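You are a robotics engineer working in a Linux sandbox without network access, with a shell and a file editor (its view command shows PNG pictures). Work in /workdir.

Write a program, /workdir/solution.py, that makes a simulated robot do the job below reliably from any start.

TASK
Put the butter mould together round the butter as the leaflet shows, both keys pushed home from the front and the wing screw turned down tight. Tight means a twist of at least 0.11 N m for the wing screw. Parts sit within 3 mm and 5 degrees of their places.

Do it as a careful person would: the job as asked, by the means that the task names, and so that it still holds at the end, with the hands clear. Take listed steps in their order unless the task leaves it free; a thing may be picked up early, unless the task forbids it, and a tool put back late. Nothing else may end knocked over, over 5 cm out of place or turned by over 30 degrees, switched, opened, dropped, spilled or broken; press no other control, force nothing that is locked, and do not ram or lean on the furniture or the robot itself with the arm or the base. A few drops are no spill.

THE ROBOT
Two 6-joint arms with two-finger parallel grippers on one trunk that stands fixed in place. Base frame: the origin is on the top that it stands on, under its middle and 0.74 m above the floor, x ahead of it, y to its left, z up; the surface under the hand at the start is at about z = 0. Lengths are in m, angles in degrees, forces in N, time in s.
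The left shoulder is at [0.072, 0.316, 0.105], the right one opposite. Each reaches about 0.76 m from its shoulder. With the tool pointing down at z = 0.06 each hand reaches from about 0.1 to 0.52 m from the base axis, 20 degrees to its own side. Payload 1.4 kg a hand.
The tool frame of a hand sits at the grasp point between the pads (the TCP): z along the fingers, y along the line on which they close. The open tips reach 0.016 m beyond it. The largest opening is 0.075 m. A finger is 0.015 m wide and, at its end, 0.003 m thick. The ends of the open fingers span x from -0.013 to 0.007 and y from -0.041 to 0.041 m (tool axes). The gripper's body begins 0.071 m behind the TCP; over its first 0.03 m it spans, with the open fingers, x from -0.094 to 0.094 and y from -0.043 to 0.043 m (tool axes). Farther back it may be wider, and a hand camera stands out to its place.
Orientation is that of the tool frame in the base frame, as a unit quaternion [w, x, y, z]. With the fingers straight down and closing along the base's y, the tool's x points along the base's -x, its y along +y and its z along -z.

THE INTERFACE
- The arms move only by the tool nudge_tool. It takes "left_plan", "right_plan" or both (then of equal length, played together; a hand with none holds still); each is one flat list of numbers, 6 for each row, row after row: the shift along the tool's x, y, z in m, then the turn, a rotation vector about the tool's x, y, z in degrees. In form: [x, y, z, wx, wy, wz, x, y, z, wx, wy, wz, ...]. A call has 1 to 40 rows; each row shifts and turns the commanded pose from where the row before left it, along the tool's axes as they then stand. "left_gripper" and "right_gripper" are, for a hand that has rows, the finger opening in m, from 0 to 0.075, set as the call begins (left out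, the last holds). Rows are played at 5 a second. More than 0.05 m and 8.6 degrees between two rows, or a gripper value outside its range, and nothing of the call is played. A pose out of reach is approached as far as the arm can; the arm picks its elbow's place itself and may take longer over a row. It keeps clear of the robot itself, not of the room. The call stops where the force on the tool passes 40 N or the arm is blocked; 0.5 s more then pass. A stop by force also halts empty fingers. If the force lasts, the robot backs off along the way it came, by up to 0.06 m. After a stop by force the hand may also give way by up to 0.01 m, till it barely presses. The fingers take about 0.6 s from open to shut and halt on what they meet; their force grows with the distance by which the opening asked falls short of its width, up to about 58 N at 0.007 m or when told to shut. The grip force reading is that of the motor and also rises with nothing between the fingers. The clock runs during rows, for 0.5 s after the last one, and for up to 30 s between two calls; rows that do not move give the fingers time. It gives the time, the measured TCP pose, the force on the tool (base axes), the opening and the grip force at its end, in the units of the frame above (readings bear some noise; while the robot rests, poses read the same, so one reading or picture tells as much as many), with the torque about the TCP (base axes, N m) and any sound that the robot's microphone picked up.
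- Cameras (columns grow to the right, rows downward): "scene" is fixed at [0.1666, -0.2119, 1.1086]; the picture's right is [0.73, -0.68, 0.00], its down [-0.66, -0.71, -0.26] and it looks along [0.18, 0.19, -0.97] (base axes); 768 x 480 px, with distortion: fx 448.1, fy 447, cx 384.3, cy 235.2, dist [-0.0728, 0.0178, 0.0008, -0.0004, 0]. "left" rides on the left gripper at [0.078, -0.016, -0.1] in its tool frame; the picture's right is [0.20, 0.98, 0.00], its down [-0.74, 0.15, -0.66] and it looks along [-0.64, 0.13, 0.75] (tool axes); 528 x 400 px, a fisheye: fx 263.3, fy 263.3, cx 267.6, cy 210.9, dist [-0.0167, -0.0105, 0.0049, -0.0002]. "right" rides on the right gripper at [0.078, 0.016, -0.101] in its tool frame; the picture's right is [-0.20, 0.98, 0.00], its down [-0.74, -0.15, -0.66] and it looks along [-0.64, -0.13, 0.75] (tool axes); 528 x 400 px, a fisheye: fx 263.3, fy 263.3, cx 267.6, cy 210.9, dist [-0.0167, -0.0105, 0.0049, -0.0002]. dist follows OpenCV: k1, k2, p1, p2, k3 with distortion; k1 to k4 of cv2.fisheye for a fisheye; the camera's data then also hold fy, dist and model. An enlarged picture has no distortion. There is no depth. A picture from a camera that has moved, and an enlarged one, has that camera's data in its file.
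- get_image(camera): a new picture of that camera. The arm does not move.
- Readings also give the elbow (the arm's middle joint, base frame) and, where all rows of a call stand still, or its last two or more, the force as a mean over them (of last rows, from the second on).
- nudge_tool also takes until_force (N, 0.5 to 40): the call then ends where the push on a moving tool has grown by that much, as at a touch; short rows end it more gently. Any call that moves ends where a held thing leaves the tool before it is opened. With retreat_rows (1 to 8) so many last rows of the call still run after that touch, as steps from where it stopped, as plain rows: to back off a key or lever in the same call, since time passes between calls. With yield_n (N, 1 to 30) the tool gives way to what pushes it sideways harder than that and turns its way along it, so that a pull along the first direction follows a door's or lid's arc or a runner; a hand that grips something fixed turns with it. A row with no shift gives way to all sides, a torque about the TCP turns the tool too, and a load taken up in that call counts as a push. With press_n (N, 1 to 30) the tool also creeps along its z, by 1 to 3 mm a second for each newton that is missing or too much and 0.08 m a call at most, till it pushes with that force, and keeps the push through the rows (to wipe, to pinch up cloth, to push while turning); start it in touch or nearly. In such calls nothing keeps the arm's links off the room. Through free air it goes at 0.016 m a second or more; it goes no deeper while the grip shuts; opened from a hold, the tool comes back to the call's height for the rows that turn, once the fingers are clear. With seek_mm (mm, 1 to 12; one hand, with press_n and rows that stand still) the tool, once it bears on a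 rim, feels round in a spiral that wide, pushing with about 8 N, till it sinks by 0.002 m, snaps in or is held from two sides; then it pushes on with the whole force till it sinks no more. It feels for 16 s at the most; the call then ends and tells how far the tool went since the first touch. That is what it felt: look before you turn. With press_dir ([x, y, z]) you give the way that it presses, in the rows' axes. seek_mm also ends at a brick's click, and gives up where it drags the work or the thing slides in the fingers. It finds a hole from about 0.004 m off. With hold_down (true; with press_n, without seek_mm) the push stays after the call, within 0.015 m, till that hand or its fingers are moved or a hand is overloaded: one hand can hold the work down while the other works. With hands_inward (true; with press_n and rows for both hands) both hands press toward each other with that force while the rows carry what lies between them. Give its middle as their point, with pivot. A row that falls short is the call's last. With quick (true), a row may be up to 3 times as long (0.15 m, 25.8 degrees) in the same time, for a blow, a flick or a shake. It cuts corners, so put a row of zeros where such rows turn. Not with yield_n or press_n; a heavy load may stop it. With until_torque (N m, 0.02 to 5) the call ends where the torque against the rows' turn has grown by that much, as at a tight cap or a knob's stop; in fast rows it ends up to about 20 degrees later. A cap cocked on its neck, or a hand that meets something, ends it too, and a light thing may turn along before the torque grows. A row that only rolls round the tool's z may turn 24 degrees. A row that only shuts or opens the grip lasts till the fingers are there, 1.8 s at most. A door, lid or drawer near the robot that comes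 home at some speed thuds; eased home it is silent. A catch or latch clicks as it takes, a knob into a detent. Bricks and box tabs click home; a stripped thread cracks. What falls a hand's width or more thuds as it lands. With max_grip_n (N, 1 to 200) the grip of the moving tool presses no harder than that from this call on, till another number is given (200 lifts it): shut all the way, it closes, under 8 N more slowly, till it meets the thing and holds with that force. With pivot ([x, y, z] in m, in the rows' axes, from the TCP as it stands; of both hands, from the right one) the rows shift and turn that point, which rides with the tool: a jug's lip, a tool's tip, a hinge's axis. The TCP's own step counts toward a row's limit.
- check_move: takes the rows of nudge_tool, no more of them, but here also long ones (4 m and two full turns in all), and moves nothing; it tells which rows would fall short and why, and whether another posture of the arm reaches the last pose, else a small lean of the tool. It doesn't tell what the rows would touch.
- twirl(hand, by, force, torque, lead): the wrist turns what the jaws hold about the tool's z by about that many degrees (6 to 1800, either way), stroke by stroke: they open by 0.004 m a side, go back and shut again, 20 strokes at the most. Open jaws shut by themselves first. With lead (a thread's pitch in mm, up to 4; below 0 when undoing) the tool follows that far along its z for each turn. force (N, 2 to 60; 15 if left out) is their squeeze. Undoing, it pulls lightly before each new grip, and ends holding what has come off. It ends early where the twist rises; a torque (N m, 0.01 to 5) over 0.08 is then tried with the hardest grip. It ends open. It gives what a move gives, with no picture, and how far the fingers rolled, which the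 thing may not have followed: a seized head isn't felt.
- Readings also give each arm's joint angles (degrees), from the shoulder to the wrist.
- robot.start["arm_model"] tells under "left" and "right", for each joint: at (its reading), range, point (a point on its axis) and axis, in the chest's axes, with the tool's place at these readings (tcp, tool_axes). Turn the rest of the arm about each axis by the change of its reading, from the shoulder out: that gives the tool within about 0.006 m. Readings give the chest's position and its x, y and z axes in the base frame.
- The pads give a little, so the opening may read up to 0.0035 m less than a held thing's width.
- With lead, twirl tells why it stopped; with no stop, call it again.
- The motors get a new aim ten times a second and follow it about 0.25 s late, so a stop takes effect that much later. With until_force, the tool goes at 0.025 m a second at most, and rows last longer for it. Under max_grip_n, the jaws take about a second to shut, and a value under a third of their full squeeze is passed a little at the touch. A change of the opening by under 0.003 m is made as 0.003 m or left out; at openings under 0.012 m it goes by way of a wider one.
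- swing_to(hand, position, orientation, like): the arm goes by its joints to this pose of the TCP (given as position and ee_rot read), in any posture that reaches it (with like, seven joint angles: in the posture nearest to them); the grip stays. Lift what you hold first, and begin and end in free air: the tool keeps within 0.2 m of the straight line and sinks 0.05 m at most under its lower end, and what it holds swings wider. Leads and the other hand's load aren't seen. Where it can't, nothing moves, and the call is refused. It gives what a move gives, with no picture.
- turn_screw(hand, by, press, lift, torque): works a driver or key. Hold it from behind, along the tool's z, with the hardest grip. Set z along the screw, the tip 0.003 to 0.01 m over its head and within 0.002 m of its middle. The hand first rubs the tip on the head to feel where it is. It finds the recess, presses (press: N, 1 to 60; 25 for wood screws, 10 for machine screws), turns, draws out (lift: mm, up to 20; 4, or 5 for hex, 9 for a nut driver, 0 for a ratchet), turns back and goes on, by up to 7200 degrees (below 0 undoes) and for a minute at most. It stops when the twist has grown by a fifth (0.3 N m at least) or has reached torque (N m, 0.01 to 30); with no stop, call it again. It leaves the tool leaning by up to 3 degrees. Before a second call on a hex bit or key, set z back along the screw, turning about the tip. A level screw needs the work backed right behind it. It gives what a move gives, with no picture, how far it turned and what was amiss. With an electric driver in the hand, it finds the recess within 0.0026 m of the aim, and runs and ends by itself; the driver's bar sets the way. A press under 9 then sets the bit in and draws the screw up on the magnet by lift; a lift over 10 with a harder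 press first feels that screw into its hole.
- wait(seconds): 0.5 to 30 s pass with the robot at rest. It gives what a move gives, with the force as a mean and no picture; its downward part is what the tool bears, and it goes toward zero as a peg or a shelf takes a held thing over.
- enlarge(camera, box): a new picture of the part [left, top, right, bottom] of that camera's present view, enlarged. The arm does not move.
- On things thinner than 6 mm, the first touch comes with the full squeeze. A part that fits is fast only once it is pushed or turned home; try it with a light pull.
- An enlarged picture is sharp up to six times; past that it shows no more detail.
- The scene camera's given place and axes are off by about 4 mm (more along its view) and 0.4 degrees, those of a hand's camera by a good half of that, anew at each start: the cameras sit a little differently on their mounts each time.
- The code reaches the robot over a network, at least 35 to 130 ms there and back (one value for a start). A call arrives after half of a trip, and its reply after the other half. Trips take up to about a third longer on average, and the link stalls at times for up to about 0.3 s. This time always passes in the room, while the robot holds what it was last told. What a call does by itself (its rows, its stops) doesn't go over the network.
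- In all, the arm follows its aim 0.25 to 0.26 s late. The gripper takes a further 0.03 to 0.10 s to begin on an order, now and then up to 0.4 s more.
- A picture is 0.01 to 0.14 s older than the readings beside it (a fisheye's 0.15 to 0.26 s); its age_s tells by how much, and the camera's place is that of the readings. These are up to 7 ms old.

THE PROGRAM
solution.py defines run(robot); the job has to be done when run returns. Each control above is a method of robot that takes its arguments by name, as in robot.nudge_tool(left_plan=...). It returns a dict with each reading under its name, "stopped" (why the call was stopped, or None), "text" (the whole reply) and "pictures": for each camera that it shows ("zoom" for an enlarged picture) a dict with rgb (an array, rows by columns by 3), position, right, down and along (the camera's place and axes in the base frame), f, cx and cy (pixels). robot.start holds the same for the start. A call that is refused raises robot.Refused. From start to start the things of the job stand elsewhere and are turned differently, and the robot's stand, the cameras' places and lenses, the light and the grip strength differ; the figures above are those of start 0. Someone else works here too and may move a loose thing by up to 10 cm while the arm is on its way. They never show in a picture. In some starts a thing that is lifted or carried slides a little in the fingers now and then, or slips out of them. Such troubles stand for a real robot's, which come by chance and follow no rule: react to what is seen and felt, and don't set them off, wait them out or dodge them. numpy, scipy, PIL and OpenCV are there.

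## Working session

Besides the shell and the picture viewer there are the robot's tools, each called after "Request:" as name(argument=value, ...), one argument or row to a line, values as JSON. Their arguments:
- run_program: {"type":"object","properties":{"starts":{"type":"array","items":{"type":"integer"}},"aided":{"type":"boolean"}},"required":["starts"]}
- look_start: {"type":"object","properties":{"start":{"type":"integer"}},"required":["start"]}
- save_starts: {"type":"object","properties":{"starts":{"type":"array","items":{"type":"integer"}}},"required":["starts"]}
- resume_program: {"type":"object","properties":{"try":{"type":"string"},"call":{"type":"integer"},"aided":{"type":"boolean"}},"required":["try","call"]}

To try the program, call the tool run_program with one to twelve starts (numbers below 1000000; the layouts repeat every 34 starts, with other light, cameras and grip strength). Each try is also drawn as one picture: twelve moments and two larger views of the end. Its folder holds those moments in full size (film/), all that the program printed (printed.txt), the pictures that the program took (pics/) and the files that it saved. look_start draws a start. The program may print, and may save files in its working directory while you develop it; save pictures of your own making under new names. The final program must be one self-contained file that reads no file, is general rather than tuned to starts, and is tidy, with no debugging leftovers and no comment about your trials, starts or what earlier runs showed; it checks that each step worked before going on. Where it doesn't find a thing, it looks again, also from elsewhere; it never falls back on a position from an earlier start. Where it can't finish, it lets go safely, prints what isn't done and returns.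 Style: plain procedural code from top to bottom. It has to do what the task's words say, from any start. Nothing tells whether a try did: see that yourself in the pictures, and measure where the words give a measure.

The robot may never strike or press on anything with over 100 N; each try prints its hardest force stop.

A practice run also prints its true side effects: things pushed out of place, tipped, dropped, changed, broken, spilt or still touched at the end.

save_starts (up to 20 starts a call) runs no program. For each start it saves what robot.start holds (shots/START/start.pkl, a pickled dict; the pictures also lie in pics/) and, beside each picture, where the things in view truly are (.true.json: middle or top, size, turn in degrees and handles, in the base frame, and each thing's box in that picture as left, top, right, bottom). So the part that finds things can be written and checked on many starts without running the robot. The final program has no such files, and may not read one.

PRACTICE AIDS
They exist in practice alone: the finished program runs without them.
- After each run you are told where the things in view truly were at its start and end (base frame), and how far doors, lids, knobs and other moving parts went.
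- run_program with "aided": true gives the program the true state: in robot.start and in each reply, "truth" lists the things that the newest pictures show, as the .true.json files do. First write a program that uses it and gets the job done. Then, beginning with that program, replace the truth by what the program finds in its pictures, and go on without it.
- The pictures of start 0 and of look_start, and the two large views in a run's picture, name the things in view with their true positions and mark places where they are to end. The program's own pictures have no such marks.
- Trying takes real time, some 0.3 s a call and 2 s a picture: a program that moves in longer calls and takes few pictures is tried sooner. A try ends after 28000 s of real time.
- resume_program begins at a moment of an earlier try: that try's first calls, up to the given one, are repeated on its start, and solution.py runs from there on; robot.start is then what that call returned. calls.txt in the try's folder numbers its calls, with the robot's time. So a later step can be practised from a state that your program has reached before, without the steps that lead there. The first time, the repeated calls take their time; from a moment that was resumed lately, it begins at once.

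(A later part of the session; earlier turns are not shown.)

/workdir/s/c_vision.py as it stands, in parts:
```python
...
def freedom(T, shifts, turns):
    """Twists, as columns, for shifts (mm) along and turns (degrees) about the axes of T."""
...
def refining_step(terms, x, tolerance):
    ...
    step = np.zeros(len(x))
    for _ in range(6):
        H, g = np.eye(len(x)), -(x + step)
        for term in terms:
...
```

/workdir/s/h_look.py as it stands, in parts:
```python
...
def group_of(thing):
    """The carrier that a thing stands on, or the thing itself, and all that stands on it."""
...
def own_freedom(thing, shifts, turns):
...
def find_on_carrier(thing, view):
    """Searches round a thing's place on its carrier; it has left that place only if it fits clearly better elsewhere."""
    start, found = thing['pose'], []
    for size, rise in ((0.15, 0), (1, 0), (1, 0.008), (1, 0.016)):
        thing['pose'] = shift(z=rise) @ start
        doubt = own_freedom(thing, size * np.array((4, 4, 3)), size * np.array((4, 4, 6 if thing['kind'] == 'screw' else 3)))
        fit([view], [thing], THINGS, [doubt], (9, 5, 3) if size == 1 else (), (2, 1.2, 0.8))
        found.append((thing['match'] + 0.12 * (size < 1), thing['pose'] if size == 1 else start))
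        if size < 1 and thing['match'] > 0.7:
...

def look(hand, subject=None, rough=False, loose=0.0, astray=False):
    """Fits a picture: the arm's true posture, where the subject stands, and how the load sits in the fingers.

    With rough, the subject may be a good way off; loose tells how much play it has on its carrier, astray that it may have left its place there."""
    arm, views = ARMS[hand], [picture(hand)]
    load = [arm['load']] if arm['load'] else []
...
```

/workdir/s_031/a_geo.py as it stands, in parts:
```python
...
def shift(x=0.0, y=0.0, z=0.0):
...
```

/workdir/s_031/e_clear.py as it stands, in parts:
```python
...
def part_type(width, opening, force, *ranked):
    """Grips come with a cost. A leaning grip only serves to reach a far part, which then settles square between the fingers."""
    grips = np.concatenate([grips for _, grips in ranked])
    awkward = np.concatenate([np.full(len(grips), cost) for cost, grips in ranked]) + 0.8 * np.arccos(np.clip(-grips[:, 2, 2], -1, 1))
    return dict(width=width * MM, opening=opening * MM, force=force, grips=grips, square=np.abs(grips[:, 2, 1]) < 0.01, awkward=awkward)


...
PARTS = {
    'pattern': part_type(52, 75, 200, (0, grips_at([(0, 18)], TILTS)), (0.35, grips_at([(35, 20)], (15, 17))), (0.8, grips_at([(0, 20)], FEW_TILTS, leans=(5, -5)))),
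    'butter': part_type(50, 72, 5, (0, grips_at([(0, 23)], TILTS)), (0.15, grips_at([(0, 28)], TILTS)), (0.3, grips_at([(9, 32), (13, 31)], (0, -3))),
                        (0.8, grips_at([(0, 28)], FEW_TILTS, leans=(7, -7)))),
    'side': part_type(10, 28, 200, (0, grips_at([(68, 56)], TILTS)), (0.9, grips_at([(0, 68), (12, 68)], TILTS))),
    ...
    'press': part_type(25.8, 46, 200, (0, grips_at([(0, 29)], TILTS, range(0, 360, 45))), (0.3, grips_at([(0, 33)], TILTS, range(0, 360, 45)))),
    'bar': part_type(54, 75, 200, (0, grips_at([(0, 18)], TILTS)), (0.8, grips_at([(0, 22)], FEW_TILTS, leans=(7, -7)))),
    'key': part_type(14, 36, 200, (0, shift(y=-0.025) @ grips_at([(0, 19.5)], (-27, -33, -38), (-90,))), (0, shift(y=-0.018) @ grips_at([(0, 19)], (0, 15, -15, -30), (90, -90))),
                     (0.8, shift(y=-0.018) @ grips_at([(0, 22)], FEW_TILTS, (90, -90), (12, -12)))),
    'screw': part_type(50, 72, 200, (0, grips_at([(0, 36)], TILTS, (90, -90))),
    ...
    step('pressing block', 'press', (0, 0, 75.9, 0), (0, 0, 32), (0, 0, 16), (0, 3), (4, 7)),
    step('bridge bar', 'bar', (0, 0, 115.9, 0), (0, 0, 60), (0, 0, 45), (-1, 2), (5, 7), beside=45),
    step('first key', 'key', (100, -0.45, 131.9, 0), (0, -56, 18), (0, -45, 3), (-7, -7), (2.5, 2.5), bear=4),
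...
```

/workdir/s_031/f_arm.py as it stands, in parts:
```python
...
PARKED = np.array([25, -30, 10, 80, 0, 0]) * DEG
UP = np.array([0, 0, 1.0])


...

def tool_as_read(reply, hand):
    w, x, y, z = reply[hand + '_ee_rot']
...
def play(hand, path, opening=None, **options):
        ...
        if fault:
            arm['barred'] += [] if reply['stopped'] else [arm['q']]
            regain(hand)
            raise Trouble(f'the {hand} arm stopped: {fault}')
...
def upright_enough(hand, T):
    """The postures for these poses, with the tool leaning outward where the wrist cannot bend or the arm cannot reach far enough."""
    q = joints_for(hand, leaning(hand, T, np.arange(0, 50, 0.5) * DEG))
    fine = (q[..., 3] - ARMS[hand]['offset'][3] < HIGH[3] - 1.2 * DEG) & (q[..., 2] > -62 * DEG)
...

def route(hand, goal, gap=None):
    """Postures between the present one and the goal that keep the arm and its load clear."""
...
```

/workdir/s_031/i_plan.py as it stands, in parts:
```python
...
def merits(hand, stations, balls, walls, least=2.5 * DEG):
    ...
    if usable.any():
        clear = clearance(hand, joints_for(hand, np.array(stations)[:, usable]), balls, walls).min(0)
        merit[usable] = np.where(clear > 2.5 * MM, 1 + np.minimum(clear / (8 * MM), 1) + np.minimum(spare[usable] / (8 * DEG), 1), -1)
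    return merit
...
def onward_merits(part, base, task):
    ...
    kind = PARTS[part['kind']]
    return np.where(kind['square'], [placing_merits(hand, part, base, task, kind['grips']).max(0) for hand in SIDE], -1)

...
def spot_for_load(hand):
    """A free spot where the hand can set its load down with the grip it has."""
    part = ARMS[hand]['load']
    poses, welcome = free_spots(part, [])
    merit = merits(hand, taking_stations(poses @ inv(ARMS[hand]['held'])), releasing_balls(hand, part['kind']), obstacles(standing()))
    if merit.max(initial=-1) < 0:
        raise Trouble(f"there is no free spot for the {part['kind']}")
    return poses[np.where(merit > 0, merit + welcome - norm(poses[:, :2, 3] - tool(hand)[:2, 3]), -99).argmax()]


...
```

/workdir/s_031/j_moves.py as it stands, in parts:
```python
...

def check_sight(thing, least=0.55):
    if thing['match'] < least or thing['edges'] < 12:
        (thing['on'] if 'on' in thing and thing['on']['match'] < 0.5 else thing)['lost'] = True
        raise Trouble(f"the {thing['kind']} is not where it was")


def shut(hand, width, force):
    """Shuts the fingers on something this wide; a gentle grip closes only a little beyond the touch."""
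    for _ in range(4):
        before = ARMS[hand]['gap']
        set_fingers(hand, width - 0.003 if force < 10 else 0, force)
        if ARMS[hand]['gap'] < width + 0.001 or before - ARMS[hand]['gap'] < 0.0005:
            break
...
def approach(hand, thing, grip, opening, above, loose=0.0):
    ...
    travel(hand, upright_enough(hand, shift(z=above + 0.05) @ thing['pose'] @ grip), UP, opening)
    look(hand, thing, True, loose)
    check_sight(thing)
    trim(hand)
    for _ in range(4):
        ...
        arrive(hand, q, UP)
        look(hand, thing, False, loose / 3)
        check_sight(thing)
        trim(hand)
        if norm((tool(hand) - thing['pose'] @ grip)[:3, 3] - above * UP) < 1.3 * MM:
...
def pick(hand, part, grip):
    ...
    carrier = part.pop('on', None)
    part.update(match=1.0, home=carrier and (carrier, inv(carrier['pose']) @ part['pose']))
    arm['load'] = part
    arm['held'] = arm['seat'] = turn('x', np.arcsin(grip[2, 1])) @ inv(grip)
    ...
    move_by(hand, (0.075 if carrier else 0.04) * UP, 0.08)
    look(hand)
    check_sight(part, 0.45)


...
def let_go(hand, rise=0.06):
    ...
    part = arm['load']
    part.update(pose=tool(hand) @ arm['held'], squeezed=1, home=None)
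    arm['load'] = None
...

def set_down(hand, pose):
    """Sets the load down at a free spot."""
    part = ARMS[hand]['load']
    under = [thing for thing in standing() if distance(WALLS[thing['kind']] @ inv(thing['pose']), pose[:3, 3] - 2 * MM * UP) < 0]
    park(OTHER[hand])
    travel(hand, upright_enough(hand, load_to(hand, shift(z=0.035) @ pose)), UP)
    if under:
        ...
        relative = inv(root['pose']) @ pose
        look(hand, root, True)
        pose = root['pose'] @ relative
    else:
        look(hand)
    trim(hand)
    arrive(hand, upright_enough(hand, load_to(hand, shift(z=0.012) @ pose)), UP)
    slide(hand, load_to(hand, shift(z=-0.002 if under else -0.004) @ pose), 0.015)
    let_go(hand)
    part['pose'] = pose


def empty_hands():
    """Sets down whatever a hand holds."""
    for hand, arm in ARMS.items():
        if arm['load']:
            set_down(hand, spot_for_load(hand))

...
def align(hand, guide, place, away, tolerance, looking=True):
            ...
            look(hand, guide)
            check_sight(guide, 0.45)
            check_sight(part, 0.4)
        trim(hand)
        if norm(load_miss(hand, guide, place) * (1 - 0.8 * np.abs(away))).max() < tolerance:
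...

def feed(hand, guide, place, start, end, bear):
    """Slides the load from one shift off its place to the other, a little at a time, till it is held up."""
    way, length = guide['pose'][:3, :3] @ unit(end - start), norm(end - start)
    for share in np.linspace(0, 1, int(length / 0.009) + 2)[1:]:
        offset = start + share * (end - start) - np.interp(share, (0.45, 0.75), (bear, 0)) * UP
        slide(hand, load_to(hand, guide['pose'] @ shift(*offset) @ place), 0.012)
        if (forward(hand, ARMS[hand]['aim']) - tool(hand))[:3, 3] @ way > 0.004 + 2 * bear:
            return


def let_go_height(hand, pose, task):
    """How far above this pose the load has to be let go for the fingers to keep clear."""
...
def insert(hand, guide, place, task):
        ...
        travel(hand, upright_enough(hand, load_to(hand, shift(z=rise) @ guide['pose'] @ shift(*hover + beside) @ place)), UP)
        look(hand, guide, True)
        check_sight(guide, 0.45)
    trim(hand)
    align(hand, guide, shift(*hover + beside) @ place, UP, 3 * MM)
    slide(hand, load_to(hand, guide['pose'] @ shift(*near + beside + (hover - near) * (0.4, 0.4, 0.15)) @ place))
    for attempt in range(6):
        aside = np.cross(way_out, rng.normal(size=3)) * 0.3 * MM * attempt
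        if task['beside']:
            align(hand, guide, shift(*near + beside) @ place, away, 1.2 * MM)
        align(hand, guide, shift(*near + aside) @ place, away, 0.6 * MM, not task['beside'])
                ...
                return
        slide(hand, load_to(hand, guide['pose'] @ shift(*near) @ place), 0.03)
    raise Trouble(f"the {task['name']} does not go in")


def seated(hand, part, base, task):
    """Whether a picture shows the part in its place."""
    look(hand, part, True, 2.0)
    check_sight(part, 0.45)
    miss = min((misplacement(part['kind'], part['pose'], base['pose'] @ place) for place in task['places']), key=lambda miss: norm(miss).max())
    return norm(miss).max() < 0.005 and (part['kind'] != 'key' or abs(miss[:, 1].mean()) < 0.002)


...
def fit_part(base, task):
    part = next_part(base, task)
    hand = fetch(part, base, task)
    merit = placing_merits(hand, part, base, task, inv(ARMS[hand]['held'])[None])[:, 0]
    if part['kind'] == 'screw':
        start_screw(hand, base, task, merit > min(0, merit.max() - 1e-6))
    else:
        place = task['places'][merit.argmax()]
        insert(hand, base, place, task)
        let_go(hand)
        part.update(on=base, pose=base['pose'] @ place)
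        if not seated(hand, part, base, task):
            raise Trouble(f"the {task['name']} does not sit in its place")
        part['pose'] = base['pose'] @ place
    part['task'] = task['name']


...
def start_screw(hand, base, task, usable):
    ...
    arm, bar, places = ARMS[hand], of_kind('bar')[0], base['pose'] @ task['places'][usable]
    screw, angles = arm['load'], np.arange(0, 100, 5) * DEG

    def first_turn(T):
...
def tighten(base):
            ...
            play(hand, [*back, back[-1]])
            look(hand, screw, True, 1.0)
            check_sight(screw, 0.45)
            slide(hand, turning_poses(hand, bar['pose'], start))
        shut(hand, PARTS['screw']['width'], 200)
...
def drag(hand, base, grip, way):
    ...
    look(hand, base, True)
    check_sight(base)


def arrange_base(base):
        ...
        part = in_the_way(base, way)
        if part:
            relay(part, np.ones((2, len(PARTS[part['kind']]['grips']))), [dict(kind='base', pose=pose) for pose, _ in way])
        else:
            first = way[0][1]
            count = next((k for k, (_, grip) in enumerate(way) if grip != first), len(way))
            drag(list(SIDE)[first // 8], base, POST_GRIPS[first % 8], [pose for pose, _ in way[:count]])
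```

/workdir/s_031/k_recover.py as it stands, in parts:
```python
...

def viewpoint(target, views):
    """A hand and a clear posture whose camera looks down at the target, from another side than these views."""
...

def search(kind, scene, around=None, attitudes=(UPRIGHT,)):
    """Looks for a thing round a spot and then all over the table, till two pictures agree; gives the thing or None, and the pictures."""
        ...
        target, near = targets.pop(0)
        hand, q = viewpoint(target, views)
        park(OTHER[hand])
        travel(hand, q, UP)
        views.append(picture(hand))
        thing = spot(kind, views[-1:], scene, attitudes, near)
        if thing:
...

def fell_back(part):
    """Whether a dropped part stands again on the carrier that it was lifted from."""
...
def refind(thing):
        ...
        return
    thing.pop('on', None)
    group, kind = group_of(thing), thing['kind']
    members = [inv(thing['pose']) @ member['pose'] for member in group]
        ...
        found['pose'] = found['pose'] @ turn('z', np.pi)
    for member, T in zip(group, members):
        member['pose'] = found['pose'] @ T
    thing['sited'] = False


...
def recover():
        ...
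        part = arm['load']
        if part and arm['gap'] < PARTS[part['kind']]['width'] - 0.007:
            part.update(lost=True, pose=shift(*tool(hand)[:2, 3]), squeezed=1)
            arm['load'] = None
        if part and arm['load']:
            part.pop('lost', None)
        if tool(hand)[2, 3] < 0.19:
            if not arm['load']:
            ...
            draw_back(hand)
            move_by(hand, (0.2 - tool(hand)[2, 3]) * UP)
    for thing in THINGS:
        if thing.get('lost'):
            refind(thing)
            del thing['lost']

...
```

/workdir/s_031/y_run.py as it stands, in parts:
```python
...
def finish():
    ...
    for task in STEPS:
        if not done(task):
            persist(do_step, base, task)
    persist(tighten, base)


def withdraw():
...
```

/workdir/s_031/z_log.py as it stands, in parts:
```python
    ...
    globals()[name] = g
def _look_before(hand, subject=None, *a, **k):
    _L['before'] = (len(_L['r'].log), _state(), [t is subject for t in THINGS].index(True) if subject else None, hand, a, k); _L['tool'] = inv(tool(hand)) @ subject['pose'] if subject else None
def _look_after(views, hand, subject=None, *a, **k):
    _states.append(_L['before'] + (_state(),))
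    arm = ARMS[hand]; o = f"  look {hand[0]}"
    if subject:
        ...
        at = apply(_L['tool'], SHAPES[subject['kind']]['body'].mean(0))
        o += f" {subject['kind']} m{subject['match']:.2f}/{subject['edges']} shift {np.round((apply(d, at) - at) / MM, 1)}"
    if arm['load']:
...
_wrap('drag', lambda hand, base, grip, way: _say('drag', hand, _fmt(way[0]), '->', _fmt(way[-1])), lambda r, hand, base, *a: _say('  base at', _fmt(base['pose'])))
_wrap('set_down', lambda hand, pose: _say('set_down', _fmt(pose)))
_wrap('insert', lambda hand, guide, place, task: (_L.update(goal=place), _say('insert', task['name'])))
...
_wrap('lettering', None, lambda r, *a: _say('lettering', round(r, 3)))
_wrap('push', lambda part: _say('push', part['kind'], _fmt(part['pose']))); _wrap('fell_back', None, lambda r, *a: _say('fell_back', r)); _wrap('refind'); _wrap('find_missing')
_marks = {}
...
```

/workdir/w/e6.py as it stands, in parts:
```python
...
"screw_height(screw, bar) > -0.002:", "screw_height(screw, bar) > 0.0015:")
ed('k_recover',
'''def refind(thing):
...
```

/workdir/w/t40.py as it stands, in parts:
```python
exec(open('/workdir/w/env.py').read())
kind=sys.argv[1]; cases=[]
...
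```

```bash
cd /workdir && cat > w/e9.py <<'E'
import sys; sys.path.insert(0,'w'); from ed import ed
ed('b_shapes', "[prism(rect(95, 50), 0, 32, bevel=3.2)]", "[prism(rect(95.6, 50.8), 0, 32.2, bevel=3.2)]")
ed('h_look', '''def own_freedom(thing, shifts, turns):
    return [(thing, freedom(thing['pose'] @ shift(*SHAPES[thing['kind']]['body'].mean(0)), shifts, turns))]
''', '''def own_freedom(thing, shifts, turns):
    """The thing's play about its middle; butter and keys always lie flat."""
    lift = 0 if thing['kind'] in ('butter', 'key') else 1
    middle = thing['pose'] @ shift(*SHAPES[thing['kind']]['body'].mean(0))
    return [(thing, freedom(middle, np.multiply(shifts, (1, 1, lift)), np.multiply(turns, (lift, lift, 1))))]
''',
'''    for size, rise in ((0.15, 0), (1, 0), (1, 0.008), (1, 0.016)):
        thing['pose'] = shift(z=rise) @ start
        doubt = own_freedom(thing, size * np.array((4, 4, 3)), size * np.array((4, 4, 6 if thing['kind'] == 'screw' else 3)))
        fit([view], [thing], THINGS, [doubt], (9, 5, 3) if size == 1 else (), (2, 1.2, 0.8))
''', '''    for size, rise in ((0.15, 0), (1, 0), (1, 0.008), (1, 0.016))[:2 if thing['kind'] in ('butter', 'key') else 4]:
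        thing['pose'] = shift(z=rise) @ start
        doubt = own_freedom(thing, size * np.array((4, 4, 3)), size * np.array((4, 5, 6 if thing['kind'] == 'screw' else 3)))
        fit([view], [thing], THINGS, [doubt], (9, 5, 3) if size == 1 else (), (2, 1.2, 0.8))
''',
'''    offset, lift = arm['offset'], 0.1 if subject and subject['kind'] == 'butter' else 1
''', '''    offset = arm['offset']
''',
'''loose * np.array((1, 1, 0.6 * lift)), loose * np.array((0.8 * lift, 0.8 * lift, 0.8)))]''', '''loose * np.array((1, 1, 0.6)), [0.8 * loose] * 3)]''')
E
python3 w/e9.py; cat > w/t41.py <<'E'
exec(open('/workdir/w/env.py').read())
out=[]
for run in sys.argv[2:]:
    replay(run)
    for n,before,k,hand,a,kw,after in STATES:
        if k is None or (a and a[0]): continue
        old=after[1][k]; restore(before); feed_from(n); s=THINGS[k]; g=group_of(s)
        look(hand,s,*a,**kw); L=ARMS[hand]['load']
        rel=apply(inv(tool(hand)),middle_of(s)); ref=apply(inv(forward(hand,after[0][hand]['q'])),middle_of(old))
        out.append((run[4:],n,s['kind'],L and L['kind'],old['match'],s['match'],s['edges'],g[0]['match'],g[0]['weakest'],norm(rel-ref)/MM,L['match'] if L else 1))
pickle.dump(out,open(sys.argv[1],'wb'))
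E
export OMP_NUM_THREADS=1; (python3 w/t41.py w/l1.pkl 031_start{1,8,10,13} > w/o1.txt 2>&1 &  python3 w/t41.py w/l2.pkl 031_start{2,17,18,21} > w/o2.txt 2>&1; wait); cat w/o1.txt w/o2.txt; python3 - <<'E'
import pickle,numpy as np
R=pickle.load(open('/workdir/w/l1.pkl','rb'))+pickle.load(open('/workdir/w/l2.pkl','rb')); print(len(R))
f=lambda r:' '.join(f'{x:.2f}' if isinstance(x,float) else str(x) for x in r)
for key,name in ((lambda r:r[8],'weak'),(lambda r:r[5],'match'),(lambda r:-r[9],'diff'),(lambda r:r[10],'load')):
    print(name); [print(' ',f(r)) for r in sorted(R,key=key)[:7]]
E
```

```text
768
weak
  start18 780 screw None 0.03 0.04 81 0.18 0.06 1.17 1
  start21 64 base None 0.12 0.13 1028 0.13 0.09 0.34 1
  start8 71 base None 0.19 0.19 1238 0.19 0.13 1.12 1
  start1 70 base None 0.17 0.17 1126 0.17 0.14 0.50 1
  start8 680 base bar 0.27 0.26 609 0.26 0.15 2.36 0.89
  start8 592 base bar 0.51 0.55 597 0.55 0.18 2.44 0.82
  start8 556 base bar 0.48 0.65 573 0.65 0.21 3.42 0.81
match
  start18 780 screw None 0.03 0.04 81 0.18 0.06 1.17 1
  start21 64 base None 0.12 0.13 1028 0.13 0.09 0.34 1
  start1 70 base None 0.17 0.17 1126 0.17 0.14 0.50 1
  start8 71 base None 0.19 0.19 1238 0.19 0.13 1.12 1
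  start8 680 base bar 0.27 0.26 609 0.26 0.15 2.36 0.89
  start18 813 bar screw 0.24 0.26 309 0.29 0.26 2.72 0.74
  start1 815 base key 0.45 0.39 1325 0.39 0.26 0.34 0.71
diff
  start8 613 base bar 0.67 0.79 605 0.79 0.57 6.05 0.85
  start1 766 base key 0.49 0.72 1376 0.72 0.68 4.28 0.73
  start10 459 base bar 0.57 0.65 308 0.65 0.51 4.08 0.72
  start8 660 base bar 0.50 0.54 691 0.54 0.29 4.04 0.87
  start8 657 base bar 0.53 0.52 690 0.52 0.31 3.66 0.85
  start8 556 base bar 0.48 0.65 573 0.65 0.21 3.42 0.81
  start1 769 base key 0.48 0.56 1367 0.56 0.36 3.32 0.72
load
  start10 147 base butter 0.79 0.78 698 0.78 0.77 0.03 0.49
  start10 137 base butter 0.77 0.80 1001 0.80 0.78 0.04 0.50
  start13 234 base butter 0.79 0.79 717 0.79 0.79 0.02 0.51
  start13 231 base butter 0.80 0.79 719 0.79 0.79 0.07 0.52
  start10 144 base butter 0.79 0.77 714 0.77 0.77 0.03 0.52
  start13 225 base butter 0.80 0.82 806 0.82 0.81 0.04 0.53
  start13 222 base butter 0.79 0.79 741 0.79 0.79 0.02 0.53
```

```bash
cd /workdir && cat > w/e10.py <<'E'
import sys; sys.path.insert(0,'w'); from ed import ed
ed('h_look', '''        load[0]['pose'] = tool(hand) @ arm['held']
    return views
''', '''        load[0]['pose'] = tool(hand) @ arm['held']
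    if group and not rough and group[0]['weakest'] < 0.52:
        return look(hand, subject, True, loose, astray)
    return views
''')
E
python3 w/e10.py; cat > w/t42.py <<'E'
exec(open('/workdir/w/env.py').read())
R=pickle.load(open('/workdir/w/l1.pkl','rb'))+pickle.load(open('/workdir/w/l2.pkl','rb')); last=None
for r in sorted(R):
    if r[8]<0.52:
        if r[0]!=last: replay('031_'+r[0]); last=r[0]
        v,s,hand=relook(r[1]); g=group_of(s)[0]
        print(r[0],r[1],r[2],r[3],f"{r[7]:.2f}/{r[8]:.2f} -> {g['match']:.2f}/{g['weakest']:.2f} own {s['match']:.2f}/{s['edges']}")
E
python3 w/t42.py
```

```text
start1 70 base None 0.17/0.14 -> 0.17/0.15 own 0.17/1029
start1 763 base key 0.63/0.49 -> 0.81/0.81 own 0.81/1370
start1 769 base key 0.56/0.36 -> 0.81/0.81 own 0.81/1373
start1 772 base key 0.53/0.31 -> 0.82/0.82 own 0.82/1340
start1 780 base key 0.45/0.28 -> 0.81/0.82 own 0.81/1337
start1 783 base key 0.42/0.25 -> 0.81/0.80 own 0.81/1350
start1 786 base key 0.43/0.28 -> 0.80/0.81 own 0.80/1360
start1 789 base key 0.42/0.26 -> 0.81/0.81 own 0.81/1368
start1 792 base key 0.43/0.26 -> 0.82/0.82 own 0.82/1346
start1 795 base key 0.41/0.26 -> 0.81/0.81 own 0.81/1332
start1 803 base key 0.42/0.26 -> 0.81/0.80 own 0.81/1364
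start1 806 base key 0.40/0.25 -> 0.81/0.82 own 0.81/1361
start1 809 base key 0.42/0.25 -> 0.81/0.82 own 0.81/1363
start1 812 base key 0.40/0.25 -> 0.80/0.80 own 0.80/1386
start1 815 base key 0.39/0.26 -> 0.80/0.80 own 0.80/1389
start10 449 base bar 0.62/0.31 -> 0.74/0.71 own 0.74/317
start10 452 base bar 0.57/0.32 -> 0.77/0.74 own 0.77/306
start10 456 base bar 0.55/0.26 -> 0.76/0.69 own 0.76/314
start10 459 base bar 0.65/0.51 -> 0.77/0.70 own 0.77/307
start10 462 base bar 0.64/0.49 -> 0.75/0.70 own 0.75/303
start10 465 base bar 0.64/0.47 -> 0.77/0.73 own 0.77/314
start10 490 base bar 0.50/0.48 -> 0.61/0.59 own 0.61/155
start10 493 base bar 0.44/0.42 -> 0.50/0.34 own 0.50/105
start10 543 base bar 0.60/0.47 -> 0.68/0.62 own 0.68/282
start10 560 base bar 0.60/0.44 -> 0.70/0.59 own 0.70/249
start13 164 butter None 0.70/0.51 -> 0.70/0.53 own 0.70/280
start13 470 bar None 0.86/0.43 -> 0.86/0.43 own 0.86/346
start13 519 base bar 0.66/0.28 -> 0.68/0.58 own 0.68/365
start18 585 base bar 0.73/0.49 -> 0.72/0.48 own 0.72/440
start18 780 screw None 0.18/0.06 -> 0.28/0.10 own 0.05/70
start18 813 bar screw 0.29/0.26 -> 0.73/0.71 own 0.83/304
start2 479 base bar 0.79/0.49 -> 0.81/0.76 own 0.81/346
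start21 64 base None 0.13/0.09 -> 0.53/0.16 own 0.53/1009
start8 71 base None 0.19/0.13 -> 0.19/0.15 own 0.19/1289
start8 490 base bar 0.69/0.22 -> 0.82/0.66 own 0.82/554
start8 494 base bar 0.69/0.28 -> 0.80/0.71 own 0.80/544
start8 502 base bar 0.70/0.32 -> 0.81/0.70 own 0.81/543
start8 508 base bar 0.65/0.26 -> 0.82/0.77 own 0.82/535
start8 515 base bar 0.65/0.29 -> 0.80/0.75 own 0.80/538
start8 524 base bar 0.65/0.29 -> 0.83/0.77 own 0.83/547
start8 531 base bar 0.64/0.29 -> 0.82/0.74 own 0.82/548
start8 534 base bar 0.68/0.38 -> 0.81/0.75 own 0.81/573
start8 537 base bar 0.69/0.39 -> 0.82/0.75 own 0.82/575
start8 540 base bar 0.65/0.26 -> 0.76/0.49 own 0.76/554
start8 556 base bar 0.65/0.21 -> 0.82/0.73 own 0.82/586
start8 560 base bar 0.58/0.24 -> 0.79/0.59 own 0.79/560
start8 569 base bar 0.60/0.24 -> 0.82/0.73 own 0.82/565
start8 575 base bar 0.56/0.23 -> 0.82/0.70 own 0.82/580
start8 582 base bar 0.59/0.22 -> 0.77/0.48 own 0.77/554
start8 589 base bar 0.60/0.24 -> 0.75/0.49 own 0.75/571
start8 592 base bar 0.55/0.18 -> 0.80/0.67 own 0.80/595
start8 599 base bar 0.61/0.25 -> 0.80/0.68 own 0.80/595
start8 616 base bar 0.61/0.21 -> 0.82/0.73 own 0.82/595
start8 620 base bar 0.55/0.25 -> 0.84/0.75 own 0.84/580
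start8 631 base bar 0.58/0.36 -> 0.85/0.80 own 0.85/598
start8 634 base bar 0.57/0.33 -> 0.83/0.77 own 0.83/593
start8 637 base bar 0.57/0.35 -> 0.84/0.82 own 0.84/599
start8 640 base bar 0.57/0.37 -> 0.84/0.83 own 0.84/578
start8 643 base bar 0.57/0.36 -> 0.83/0.78 own 0.83/604
start8 654 base bar 0.53/0.33 -> 0.82/0.76 own 0.82/665
start8 657 base bar 0.52/0.31 -> 0.80/0.76 own 0.80/712
start8 660 base bar 0.54/0.29 -> 0.83/0.82 own 0.83/689
start8 663 base bar 0.51/0.27 -> 0.79/0.73 own 0.79/673
start8 666 base bar 0.48/0.31 -> 0.82/0.78 own 0.82/656
start8 669 base bar 0.53/0.28 -> 0.52/0.26 own 0.52/665
start8 680 base bar 0.26/0.15 -> 0.82/0.74 own 0.82/659
```

```bash
cd /workdir && cat > w/e11.py <<'E'
import sys; sys.path.insert(0,'w'); from ed import ed
ed('h_look', '''    start, found = thing['pose'], []
    for size, rise in ((0.15, 0), (1, 0), (1, 0.008), (1, 0.016))[:2 if thing['kind'] in ('butter', 'key') else 4]:
        thing['pose'] = shift(z=rise) @ start
        doubt = own_freedom(thing, size * np.array((4, 4, 3)), size * np.array((4, 5, 6 if thing['kind'] == 'screw' else 3)))
''', '''    start, found = thing['pose'], []
    tries = dict(butter=[UPRIGHT], key=[UPRIGHT], screw=turn('z', np.arange(0, 180, 15) * DEG)).get(thing['kind'], shift(z=np.array((0, 0.008, 0.016))))
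    for size, change in [(0.15, UPRIGHT)] + [(1, change) for change in tries]:
        thing['pose'] = start @ change
        doubt = own_freedom(thing, size * np.array((4, 4, 3)), size * np.array((4, 5, 4)))
''',
'''def look(hand, subject=None, rough=False, loose=0.0, astray=False):''', '''def look(hand, subject=None, rough=False, loose=0.0, astray=False, repeats=2):''',
'''    With rough, the subject may be a good way off; loose tells how much play it has on its carrier, astray that it may have left its place there."""''',
'''    With rough, the subject may be a good way off; loose tells how much play it has on its carrier, astray that it may have left
    its place there. A poor fit is repeated with a wider search."""''',
'''    if group and not rough and group[0]['weakest'] < 0.52:
        return look(hand, subject, True, loose, astray)
    return views
''', '''    if group and repeats and group[0]['weakest'] < 0.55:
        return look(hand, subject, True, loose, astray, repeats - 1)
    return views


def shows(thing, least=0.45):
    return thing['match'] > least and thing['edges'] > 12


def has_moved(root):
    """Whether the last picture speaks against the place of a thing on the table; one whose place a search has confirmed is trusted more."""
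    return root['match'] < 0.45 or root['weakest'] < (0.2 if root.get('confirmed') else 0.38)


def check_sight(thing, least=0.45):
    """Notes a thing, or its carrier, as lost if the last picture did not show it."""
    root = thing.get('on', thing)
    if has_moved(root) or not shows(thing, least):
        (root if has_moved(root) else thing)['lost'] = True
        raise Trouble(f"the {thing['kind']} is not where it was")


def check_load(hand):
    part = ARMS[hand]['load']
    part['doubts'] = 0 if shows(part, 0.4) else part['doubts'] + 1
    if part['doubts']:
        raise Trouble(f"the {part['kind']} is not in the fingers as it was taken")


def viewpoint(target, views):
    """A hand and a clear posture whose camera looks down at the target, from another side than these views."""
    rng, options = np.random.default_rng(len(views)), []
    for hand, arm in ARMS.items():
        q = rng.uniform(np.array([-100, -45, -45, 30, -45, -105]) * DEG, np.array([100, 50, 40, 83, 45, 105]) * DEG, (20000, 6))
        eye = forward(hand, q) @ arm['mount']
        seen, at = apply(inv(eye), target[None])[:, 0], eye[:, :3, 3]
        cost = 3 * norm(unit(seen) - (0, -0.35, 0.94)) + 4 * np.abs(norm(seen) - 0.33) + 1.5 * (1 - unit(at - target)[:, 2]) + 0.15 * np.abs(q - arm['aim']).max(1)
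        cost += sum(np.exp(-norm(at - view['pose'][:3, 3]) / 0.08) for view in views) + 2 * bool(arm['load'])
        best = np.argsort(cost)[:150]
        best = best[(clearance(hand, q[best], balls_of(hand), surroundings(hand), 0.15) > 0.03) & (room(hand, q[best]) > DEG)]
        options += [(cost[k], hand, q[k]) for k in best[:1]]
    if not options:
        raise Trouble('there is no clear place to look from')
    return min(options, key=lambda option: option[0])[1:]


def go_to_see(target, views=()):
    hand, q = viewpoint(target, views)
    park(OTHER[hand])
    travel(hand, q, UP)
    return hand


def inspect(part):
    """Looks at a part on its carrier from a good viewpoint."""
    look(go_to_see(middle_of(part)), part, True, 1.0, True)
''')
ed('f_arm', '''UP = np.array([0, 0, 1.0])
''', '''UP = np.array([0, 0, 1.0])
''',
'''def tool_as_read(reply, hand):''', '''PARKED_WALLS = {hand: arm_walls(hand, own_side(hand, PARKED)) - (0, 0, 0, 0.025) for hand in SIDE}


def tool_as_read(reply, hand):''',
'''            arm['barred'] += [] if reply['stopped'] else [arm['q']]
''', '''            arm['barred'] += [q for q in (arm['q'], arm['aim']) if not reply['stopped'] and np.abs(q - arm['q']).max() < 25 * DEG]
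''',
'''    """The postures for these poses, with the tool leaning outward where the wrist cannot bend or the arm cannot reach far enough."""
    q = joints_for(hand, leaning(hand, T, np.arange(0, 50, 0.5) * DEG))''', '''    """The postures for these poses, with the tool leaning outward, else inward, where the wrist cannot bend or the arm cannot reach."""
    q = joints_for(hand, leaning(hand, T, np.r_[np.arange(0, 50, 0.5), np.arange(0, -30, -0.5)] * DEG))''',
'''def route(hand, goal, gap=None):''', '''def surroundings(hand):
    return np.concatenate([obstacles(standing()), PARKED_WALLS[OTHER[hand]]])


def route(hand, goal, gap=None):''')
ed('e_clear', '''    """Grips come with a cost. A leaning grip only serves to reach a far part, which then settles square between the fingers."""
    grips = np.concatenate([grips for _, grips in ranked])
    awkward = np.concatenate([np.full(len(grips), cost) for cost, grips in ranked]) + 0.8 * np.arccos(np.clip(-grips[:, 2, 2], -1, 1))
    return dict(width=width * MM, opening=opening * MM, force=force, grips=grips, square=np.abs(grips[:, 2, 1]) < 0.01, awkward=awkward)
''', '''    """Grips come with a cost; those that cost 1 lean or lie off the middle, and only serve to bring a part within better reach."""
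    grips, costs = np.concatenate([grips for _, grips in ranked]), np.concatenate([np.full(len(grips), cost) for cost, grips in ranked])
    awkward = costs + 0.8 * np.arccos(np.clip(-grips[:, 2, 2], -1, 1))
    return dict(width=width * MM, opening=opening * MM, force=force, grips=grips, final=costs < 1, awkward=awkward)
''',
"(0.8, grips_at([(0, 20)], FEW_TILTS, leans=(5, -5)))", "(1, grips_at([(0, 20)], FEW_TILTS, leans=(5, -5)))",
"(0.8, grips_at([(0, 28)], FEW_TILTS, leans=(7, -7)))", "(1, grips_at([(0, 28)], FEW_TILTS, leans=(7, -7)))",
"(0.8, grips_at([(0, 22)], FEW_TILTS, leans=(7, -7)))),", "(1, grips_at([(0, 22)], FEW_TILTS, leans=(7, -7))),\n                     (1, grips_at([(45, 18), (-45, 18)], FEW_TILTS)), (1.3, grips_at([(80, 18), (-80, 18)], FEW_TILTS))),",
"(0.8, shift(y=-0.018) @", "(1, shift(y=-0.018) @",
"those that cost 1 lean", "those that cost 1 or more lean",
"(0, 0, 60), (0, 0, 45), (-1, 2)", "(0, 0, 62), (0, 0, 47), (-1, 2)")
s=open('s/i_plan.py').read().replace("['square']","['final']"); open('s/i_plan.py','w').write(s)
ed('i_plan', '''        clear = clearance(hand, joints_for(hand, np.array(stations)[:, usable]), balls, walls).min(0)
''', '''        q = joints_for(hand, np.array(stations)[:, usable])
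        clear = clearance(hand, q, balls, np.concatenate([walls, PARKED_WALLS[OTHER[hand]]])).min(0)
''',
'''    """A free spot where the hand can set its load down with the grip it has."""
    part = ARMS[hand]['load']
    poses, welcome = free_spots(part, [])
    merit = merits(hand, taking_stations(poses @ inv(ARMS[hand]['held'])), releasing_balls(hand, part['kind']), obstacles(standing()))
    if merit.max(initial=-1) < 0:
        raise Trouble(f"there is no free spot for the {part['kind']}")
    return poses[np.where(merit > 0, merit + welcome - norm(poses[:, :2, 3] - tool(hand)[:2, 3]), -99).argmax()]
''', '''    """A free spot where the hand can set its load down with the grip it has, and how far above it the fingers have to stay."""
    part = ARMS[hand]['load']
    poses, welcome = free_spots(part, [])
    for rise in (0, 0.006, 0.012, 0.024):
        stations = taking_stations(shift(z=rise) @ poses @ inv(ARMS[hand]['held']))
        merit = merits(hand, stations, releasing_balls(hand, part['kind']), obstacles(standing()))
        if merit.max(initial=-1) > 0:
            return poses[np.where(merit > 0, merit + welcome - norm(poses[:, :2, 3] - tool(hand)[:2, 3]), -99).argmax()], rise
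    raise Trouble(f"there is no free spot for the {part['kind']}")
''')
ed('j_moves', '''def check_sight(thing, least=0.55):
    if thing['match'] < least or thing['edges'] < 12:
        (thing['on'] if 'on' in thing and thing['on']['match'] < 0.5 else thing)['lost'] = True
        raise Trouble(f"the {thing['kind']} is not where it was")


''', '',
'''    """Shuts the fingers on something this wide; a gentle grip closes only a little beyond the touch."""
    for _ in range(4):
        before = ARMS[hand]['gap']
        set_fingers(hand, width - 0.003 if force < 10 else 0, force)
''', '''    """Shuts the fingers on something this wide; a gentle grip first closes only a little beyond the touch."""
    if force < 10:
        set_fingers(hand, width - 0.0025, force)
    for _ in range(4):
        before = ARMS[hand]['gap']
        set_fingers(hand, 0, force)
''',
'''    look(hand, thing, True, loose)
    check_sight(thing)
''', '''    look(hand, thing, True, loose, 'on' in thing)
    check_sight(thing, 0.5)
''',
'''        look(hand, thing, False, loose / 3)
        check_sight(thing)
''', '''        look(hand, thing, False, loose / 3)
        check_sight(thing, 0.5)
''',
'''    part.update(match=1.0, home=carrier and (carrier, inv(carrier['pose']) @ part['pose']))
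''', '''    part.update(match=1.0, doubts=0, confirmed=False, homes=[(carrier, inv(carrier['pose']) @ part['pose'])] if carrier else [])
''',
'''    look(hand)
    check_sight(part, 0.45)
''', '''    look(hand)
    check_load(hand)
''',
"squeezed=1, home=None)", "squeezed=1)",
'''def set_down(hand, pose):
    """Sets the load down at a free spot."""
''', '''def set_down(hand, pose, rise=0.0):
    """Sets the load down at a free spot, letting go this much above it."""
''',
"load_to(hand, shift(z=0.035) @ pose)", "load_to(hand, shift(z=rise + 0.035) @ pose)",
'''        look(hand, root, True)
''', '''        look(hand, root, True)
        check_sight(root)
''',
"load_to(hand, shift(z=0.012) @ pose)", "load_to(hand, shift(z=rise + 0.012) @ pose)",
"load_to(hand, shift(z=-0.002 if under else -0.004) @ pose)", "load_to(hand, shift(z=rise - (0.002 if under else 0.004)) @ pose)",
"set_down(hand, spot_for_load(hand))", "set_down(hand, *spot_for_load(hand))",
'''    part = ARMS[hand]['load']
    for _ in range(6):
        arrive(''', '''    for _ in range(6):
        arrive(''',
'''            check_sight(guide, 0.45)
            check_sight(part, 0.4)
''', '''            check_sight(guide)
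            check_load(hand)
''',
'''def feed(hand, guide, place, start, end, bear):
    """Slides the load from one shift off its place to the other, a little at a time, till it is held up."""
    way, length = guide['pose'][:3, :3] @ unit(end - start), norm(end - start)
''', '''def wriggle(hand, guide):
    """Feels sideways with a load that is held up, bearing down lightly; True once it sinks."""
    T, height = forward(hand, ARMS[hand]['aim']), tool(hand)[2, 3]
    for x, y in np.array([(0, 2), (0, -2), (2, 0), (-2, 0), (0, 3.5), (0, -3.5), (3.5, 0), (-3.5, 0)]) * MM:
        slide(hand, shift(*guide['pose'][:3, :3] @ (x, y, height - 0.005 - T[2, 3])) @ T, 0.012)
        if tool(hand)[2, 3] < height - 0.0025:
            return True
    return False


def feed(hand, guide, place, start, end, bear):
    """Slides the load from one shift off its place to the other, a little at a time, till it is held up for good."""
    way, length = guide['pose'][:3, :3] @ unit(end - start), norm(end - start)
    wriggles = 0 if bear or ARMS[hand]['load']['kind'] == 'butter' else 2
''',
'''@ way > 0.004 + 2 * bear:
            return
''', '''@ way > 0.004 + 2 * bear:
            if not wriggles or (load_miss(hand, guide, place) - end)[:, 2].max() < 0.004 or not wriggle(hand, guide):
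                return
            wriggles -= 1
''',
'''        look(hand, guide, True)
        check_sight(guide, 0.45)
    trim(hand)
    align(hand, guide, shift(*hover + beside) @ place, UP, 3 * MM)
    slide(hand, load_to(hand, guide['pose'] @ shift(*near + beside + (hover - near) * (0.4, 0.4, 0.15)) @ place))
    for attempt in range(6):
''', '''        look(hand, guide, True)
        check_sight(guide)
    trim(hand)
    base = guide.get('on', guide)
    ARMS[hand]['load']['homes'].insert(0, (base, inv(base['pose']) @ guide['pose'] @ place))
    for attempt in range(6):
        align(hand, guide, shift(*hover + beside) @ place, UP, 3 * MM)
        slide(hand, load_to(hand, guide['pose'] @ shift(*near + beside + (hover - near) * (0.4, 0.4, 0.15)) @ place))
''',
'''        slide(hand, load_to(hand, guide['pose'] @ shift(*near) @ place), 0.03)
    raise''', '''        slide(hand, load_to(hand, guide['pose'] @ shift(*near) @ place), 0.03)
        slide(hand, load_to(hand, guide['pose'] @ shift(*hover) @ place), 0.03)
        look(hand)
        check_load(hand)
    raise''',
'''def seated(hand, part, base, task):
    """Whether a picture shows the part in its place."""
    look(hand, part, True, 2.0)
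    check_sight(part, 0.45)
    miss = min((misplacement(part['kind'], part['pose'], base['pose'] @ place) for place in task['places']), key=lambda miss: norm(miss).max())
    return norm(miss).max() < 0.005 and (part['kind'] != 'key' or abs(miss[:, 1].mean()) < 0.002)
''', '''def nearest_place(part, base, task):
    return min(base['pose'] @ task['places'], key=lambda place: norm(misplacement(part['kind'], part['pose'], place)).max())


def in_place(part, base, task):
    """Whether the part, as last seen, sits in its place; the screw need only stand in its hole."""
    if part.get('on') is not base:
        return False
    if part['kind'] == 'screw':
        at = inv(base['pose']) @ part['pose']
        return norm(at[:2, 3]) < 0.005 and at[2, 3] < 0.13 and at[2, 2] > np.cos(8 * DEG)
    miss = misplacement(part['kind'], part['pose'], nearest_place(part, base, task))
    return norm(miss).max() < 0.005 and (part['kind'] != 'key' or abs(miss[:, 1].mean()) < 0.002)


def check_seat(hand, part, base, task):
    """Looks at a part that was just let go, and once more from a better viewpoint if it does not seem to sit in its place."""
    expected = inv(base['pose']) @ part['pose']
    look(hand, part, True, 1.0, True)
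    if has_moved(base) or not shows(part) or not in_place(part, base, task):
        part['pose'] = base['pose'] @ expected
        inspect(part)
        check_sight(part)
    if not in_place(part, base, task):
        raise Trouble(f"the {task['name']} does not sit in its place")
''',
'''    hand = fetch(part, base, task)
    merit = placing_merits(hand, part, base, task, inv(ARMS[hand]['held'])[None])[:, 0]
    if part['kind'] == 'screw':
        start_screw(hand, base, task, merit > min(0, merit.max() - 1e-6))
    else:
        place = task['places'][merit.argmax()]
        insert(hand, base, place, task)
        let_go(hand)
        part.update(on=base, pose=base['pose'] @ place)
        if not seated(hand, part, base, task):
            raise Trouble(f"the {task['name']} does not sit in its place")
        part['pose'] = base['pose'] @ place
    part['task'] = task['name']
''', '''    if not in_place(part, base, task):
        hand = fetch(part, base, task)
        merit = placing_merits(hand, part, base, task, inv(ARMS[hand]['held'])[None])[:, 0]
        if part['kind'] == 'screw':
            start_screw(hand, base, task, merit > min(0, merit.max() - 1e-6))
        else:
            insert(hand, base, task['places'][merit.argmax()], task)
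        let_go(hand)
        part.update(on=base, pose=part['pose'] if part['kind'] == 'screw' else nearest_place(part, base, task))
        check_seat(hand, part, base, task)
    part.update(task=task['name'], pose=part['pose'] if part['kind'] == 'screw' else nearest_place(part, base, task))
''',
'''    screw, angles = arm['load'], np.arange(0, 100, 5) * DEG
''', '''    angles = np.arange(0, 100, 5) * DEG
''',
'''    let_go(hand)
    screw['on'] = base
    look(hand, screw, False, 2.0)
    check_sight(screw, 0.45)
    if screw_height(screw, bar) > 0.014 or (screw['pose'][:3, 2] @ UP) < np.cos(8 * DEG):
        raise Trouble('the wing screw has not taken')
''', '',
'''            look(hand, screw, True, 1.0)
            check_sight(screw, 0.45)
            slide(''', '''            look(hand, screw, True, 1.0)
            check_sight(screw)
            slide(''',
'''            look(hand, screw, True, 1.0)
            check_sight(screw, 0.45)
''', '''            look(hand, screw, True, 1.0)
            check_sight(screw)
''',
'''    check_sight(base)
''', '''    check_sight(base, 0.5)
''')
s=open('s/k_recover.py').read()
a=s.index('def viewpoint('); b=s.index('def search(')
open('s/k_recover.py','w').write(s[:a]+s[b:])
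ed('k_recover', '''        hand, q = viewpoint(target, views)
        park(OTHER[hand])
        travel(hand, q, UP)
        views.append(picture(hand))
''', '''        views.append(picture(go_to_see(target, views)))
''',
s[s.index('def fell_back('):s.index("    thing.pop('on', None)\n")], '''def found_at_home(part):
    """Whether a lost part stands on the carrier that it was last on, was lifted from or was being put on."""
    last_seen, carrier = part['pose'], part.get('on')
    homes = ([(carrier, inv(carrier['pose']) @ last_seen)] if carrier else []) + part.get('homes', [])
    for carrier, place in [home for home in homes if norm((home[0]['pose'] @ home[1] - last_seen)[:2, 3]) < 0.12][:3]:
        part.update(on=carrier, pose=carrier['pose'] @ place)
        inspect(part)
        if shows(part, 0.6):
            return True
    part['pose'] = last_seen
    return False


def refind(thing):
    """Finds a thing that has been moved or dropped, with all that stands on it."""
    if found_at_home(thing):
        return
''',
'''    for member, T in zip(group, members):
        member['pose'] = found['pose'] @ T
    thing['sited'] = False
''', '''    thing.update(sited=False, confirmed=norm(middle_of(thing) - apply(found['pose'] @ inv(thing['pose']), middle_of(thing))) < 0.015)
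    for member, T in zip(group, members):
        member['pose'] = found['pose'] @ T
''',
'''        if part and arm['gap'] < PARTS[part['kind']]['width'] - 0.007:
            part.update(lost=True, pose=shift(*tool(hand)[:2, 3]), squeezed=1)
            arm['load'] = None
        if part and arm['load']:
            part.pop('lost', None)
''', '''        if part:
            set_fingers(hand, 0, PARTS[part['kind']]['force'])
            if arm['gap'] < PARTS[part['kind']]['width'] - 0.007:
                part.update(lost=True, pose=shift(*tool(hand)[:2, 3]), squeezed=1)
                arm['load'] = None
''',
'''            move_by(hand, (0.2 - tool(hand)[2, 3]) * UP)
''', '''            move_by(hand, (0.2 - tool(hand)[2, 3]) * UP)
        if arm['load'] and part['doubts'] > 1:
            set_down(hand, *spot_for_load(hand))
            part['lost'] = True
''')
ed('y_run', '''        if not done(task):
            persist(do_step, base, task)
''', '''        if not done(task):
            persist(do_step, base, task)
        for arm in ARMS.values():
            arm['barred'].clear()
''')
ed('z_log', "_wrap('fell_back', None, lambda r, *a: _say('fell_back', r))", "_wrap('found_at_home', None, lambda r, *a: _say('found_at_home', r)); _wrap('inspect', lambda p: _say('inspect', p['kind'])); _wrap('wriggle', None, lambda r, *a: _say('  wriggle', r))",
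"lambda hand, pose: _say('set_down', _fmt(pose))", "lambda hand, pose, *a: _say('set_down', _fmt(pose), *a)",
"m{subject['match']:.2f}/{subject['edges']} shift", "m{subject['match']:.2f}/{subject['edges']} w{subject.get('on', subject)['weakest']:.2f} shift",
'''def _look_before(hand, subject=None, *a, **k):
    _L['before'] = (''', '''def _look_before(hand, subject=None, *a, **k):
    if len(a) > 3: return _say('  again', hand[0], f"{subject['match']:.2f} w{subject.get('on', subject)['weakest']:.2f}")
    _L['before'] = (''',
'''def _look_after(views, hand, subject=None, *a, **k):
''', '''def _look_after(views, hand, subject=None, *a, **k):
    if len(a) > 3: return
''')
E
python3 w/e11.py && ./mk && cat w/t13.py | head -50
```

```text
exec(open('/workdir/w/env.py').read())
def world(i):
    THINGS[:]=[dict(kind=t['kind'],pose=t['pose'] if not t['tilt'] else flat(*t['centre'][:2],yaw_of(t['pose']))@resting('screw',LYING_SCREW)) for t in truth(i) if t['kind'] not in('side','end') and (t['kind']!='screw' or t['tilt'] or t['pose'][2,3]<.003)]
    rack=of_kind('rack')[0]
    for kind,y,_ in RACK_SLOTS+(() if of_kind('screw') else (('screw',80.7,0),)): THINGS.append(dict(kind=kind,pose=rack['pose']@shift(0,y*MM,.005),on=rack))
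    ys=[t['pose'][1,3] for t in THINGS]; L=of_kind('leaflet')[0]['pose']
    TABLE['inland']=np.clip(np.minimum(np.minimum(CELLS[...,0]+.1,L[0,3]+.06-CELLS[...,0]),np.minimum(CELLS[...,1]-min(min(ys)-.08,-.45),max(max(ys)+.2,.56)-CELLS[...,1])),0,9)
def fmt(P): return f"({P[0,3]*1e3:.0f},{P[1,3]*1e3:.0f},{yaw_of(P)/DEG:.0f})"
if __name__=='__main__':
  for i in map(int,sys.argv[1:]):
    world(i); base=of_kind('base')[0]; t0=time.time()
    try: way=plan_base(base)
    except Trouble as e: print(i,e); continue
    t1=time.time()-t0
    legs=[g for n,(p,g) in enumerate(way) if n==0 or way[n-1][1]!=g]
    o=f"{i} {fmt(base['pose'])}->{fmt(way[-1][0]) if way else ''} n{len(way)} legs{legs} {t1:.0f}s "
    for n in range(4):
        t=way and in_the_way(base,way)
        if not t: break
        o+=' move '+t['kind']
        try: t['pose']=choose_relay(t,np.ones((2,len(PARTS[t['kind']]['grips']))),[dict(kind='base',pose=p) for p,g in way])[2]
        except Trouble: o+='(!!)'; break
    o+='|'
    if way: base['pose']=way[-1][0]
    for task in STEPS:
        c=[t for t in of_kind(task['kind']) if t.get('on') is not base]
        if not c: continue
        part=c[0]; o+=' '+task['kind'][:3]+':'
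        try:
          for n in range(4):
            onward=onward_merits(part,base,task); ch=choose_grip(part,onward)
            if ch: o+=ch[0][0].upper(); break
            h,g,p=choose_relay(part,onward); o+=h[0]+(f'{p[2,3]*1e3:.0f}' if part['kind']=='butter' else ''); part['pose']=p; part.pop('on',None)
        except Trouble as e: o+='!!'
        part.update(on=base,pose=base['pose']@task['places'][0],task=task['name'])
    print(o,f'{time.time()-t0:.0f}s',flush=True)
```

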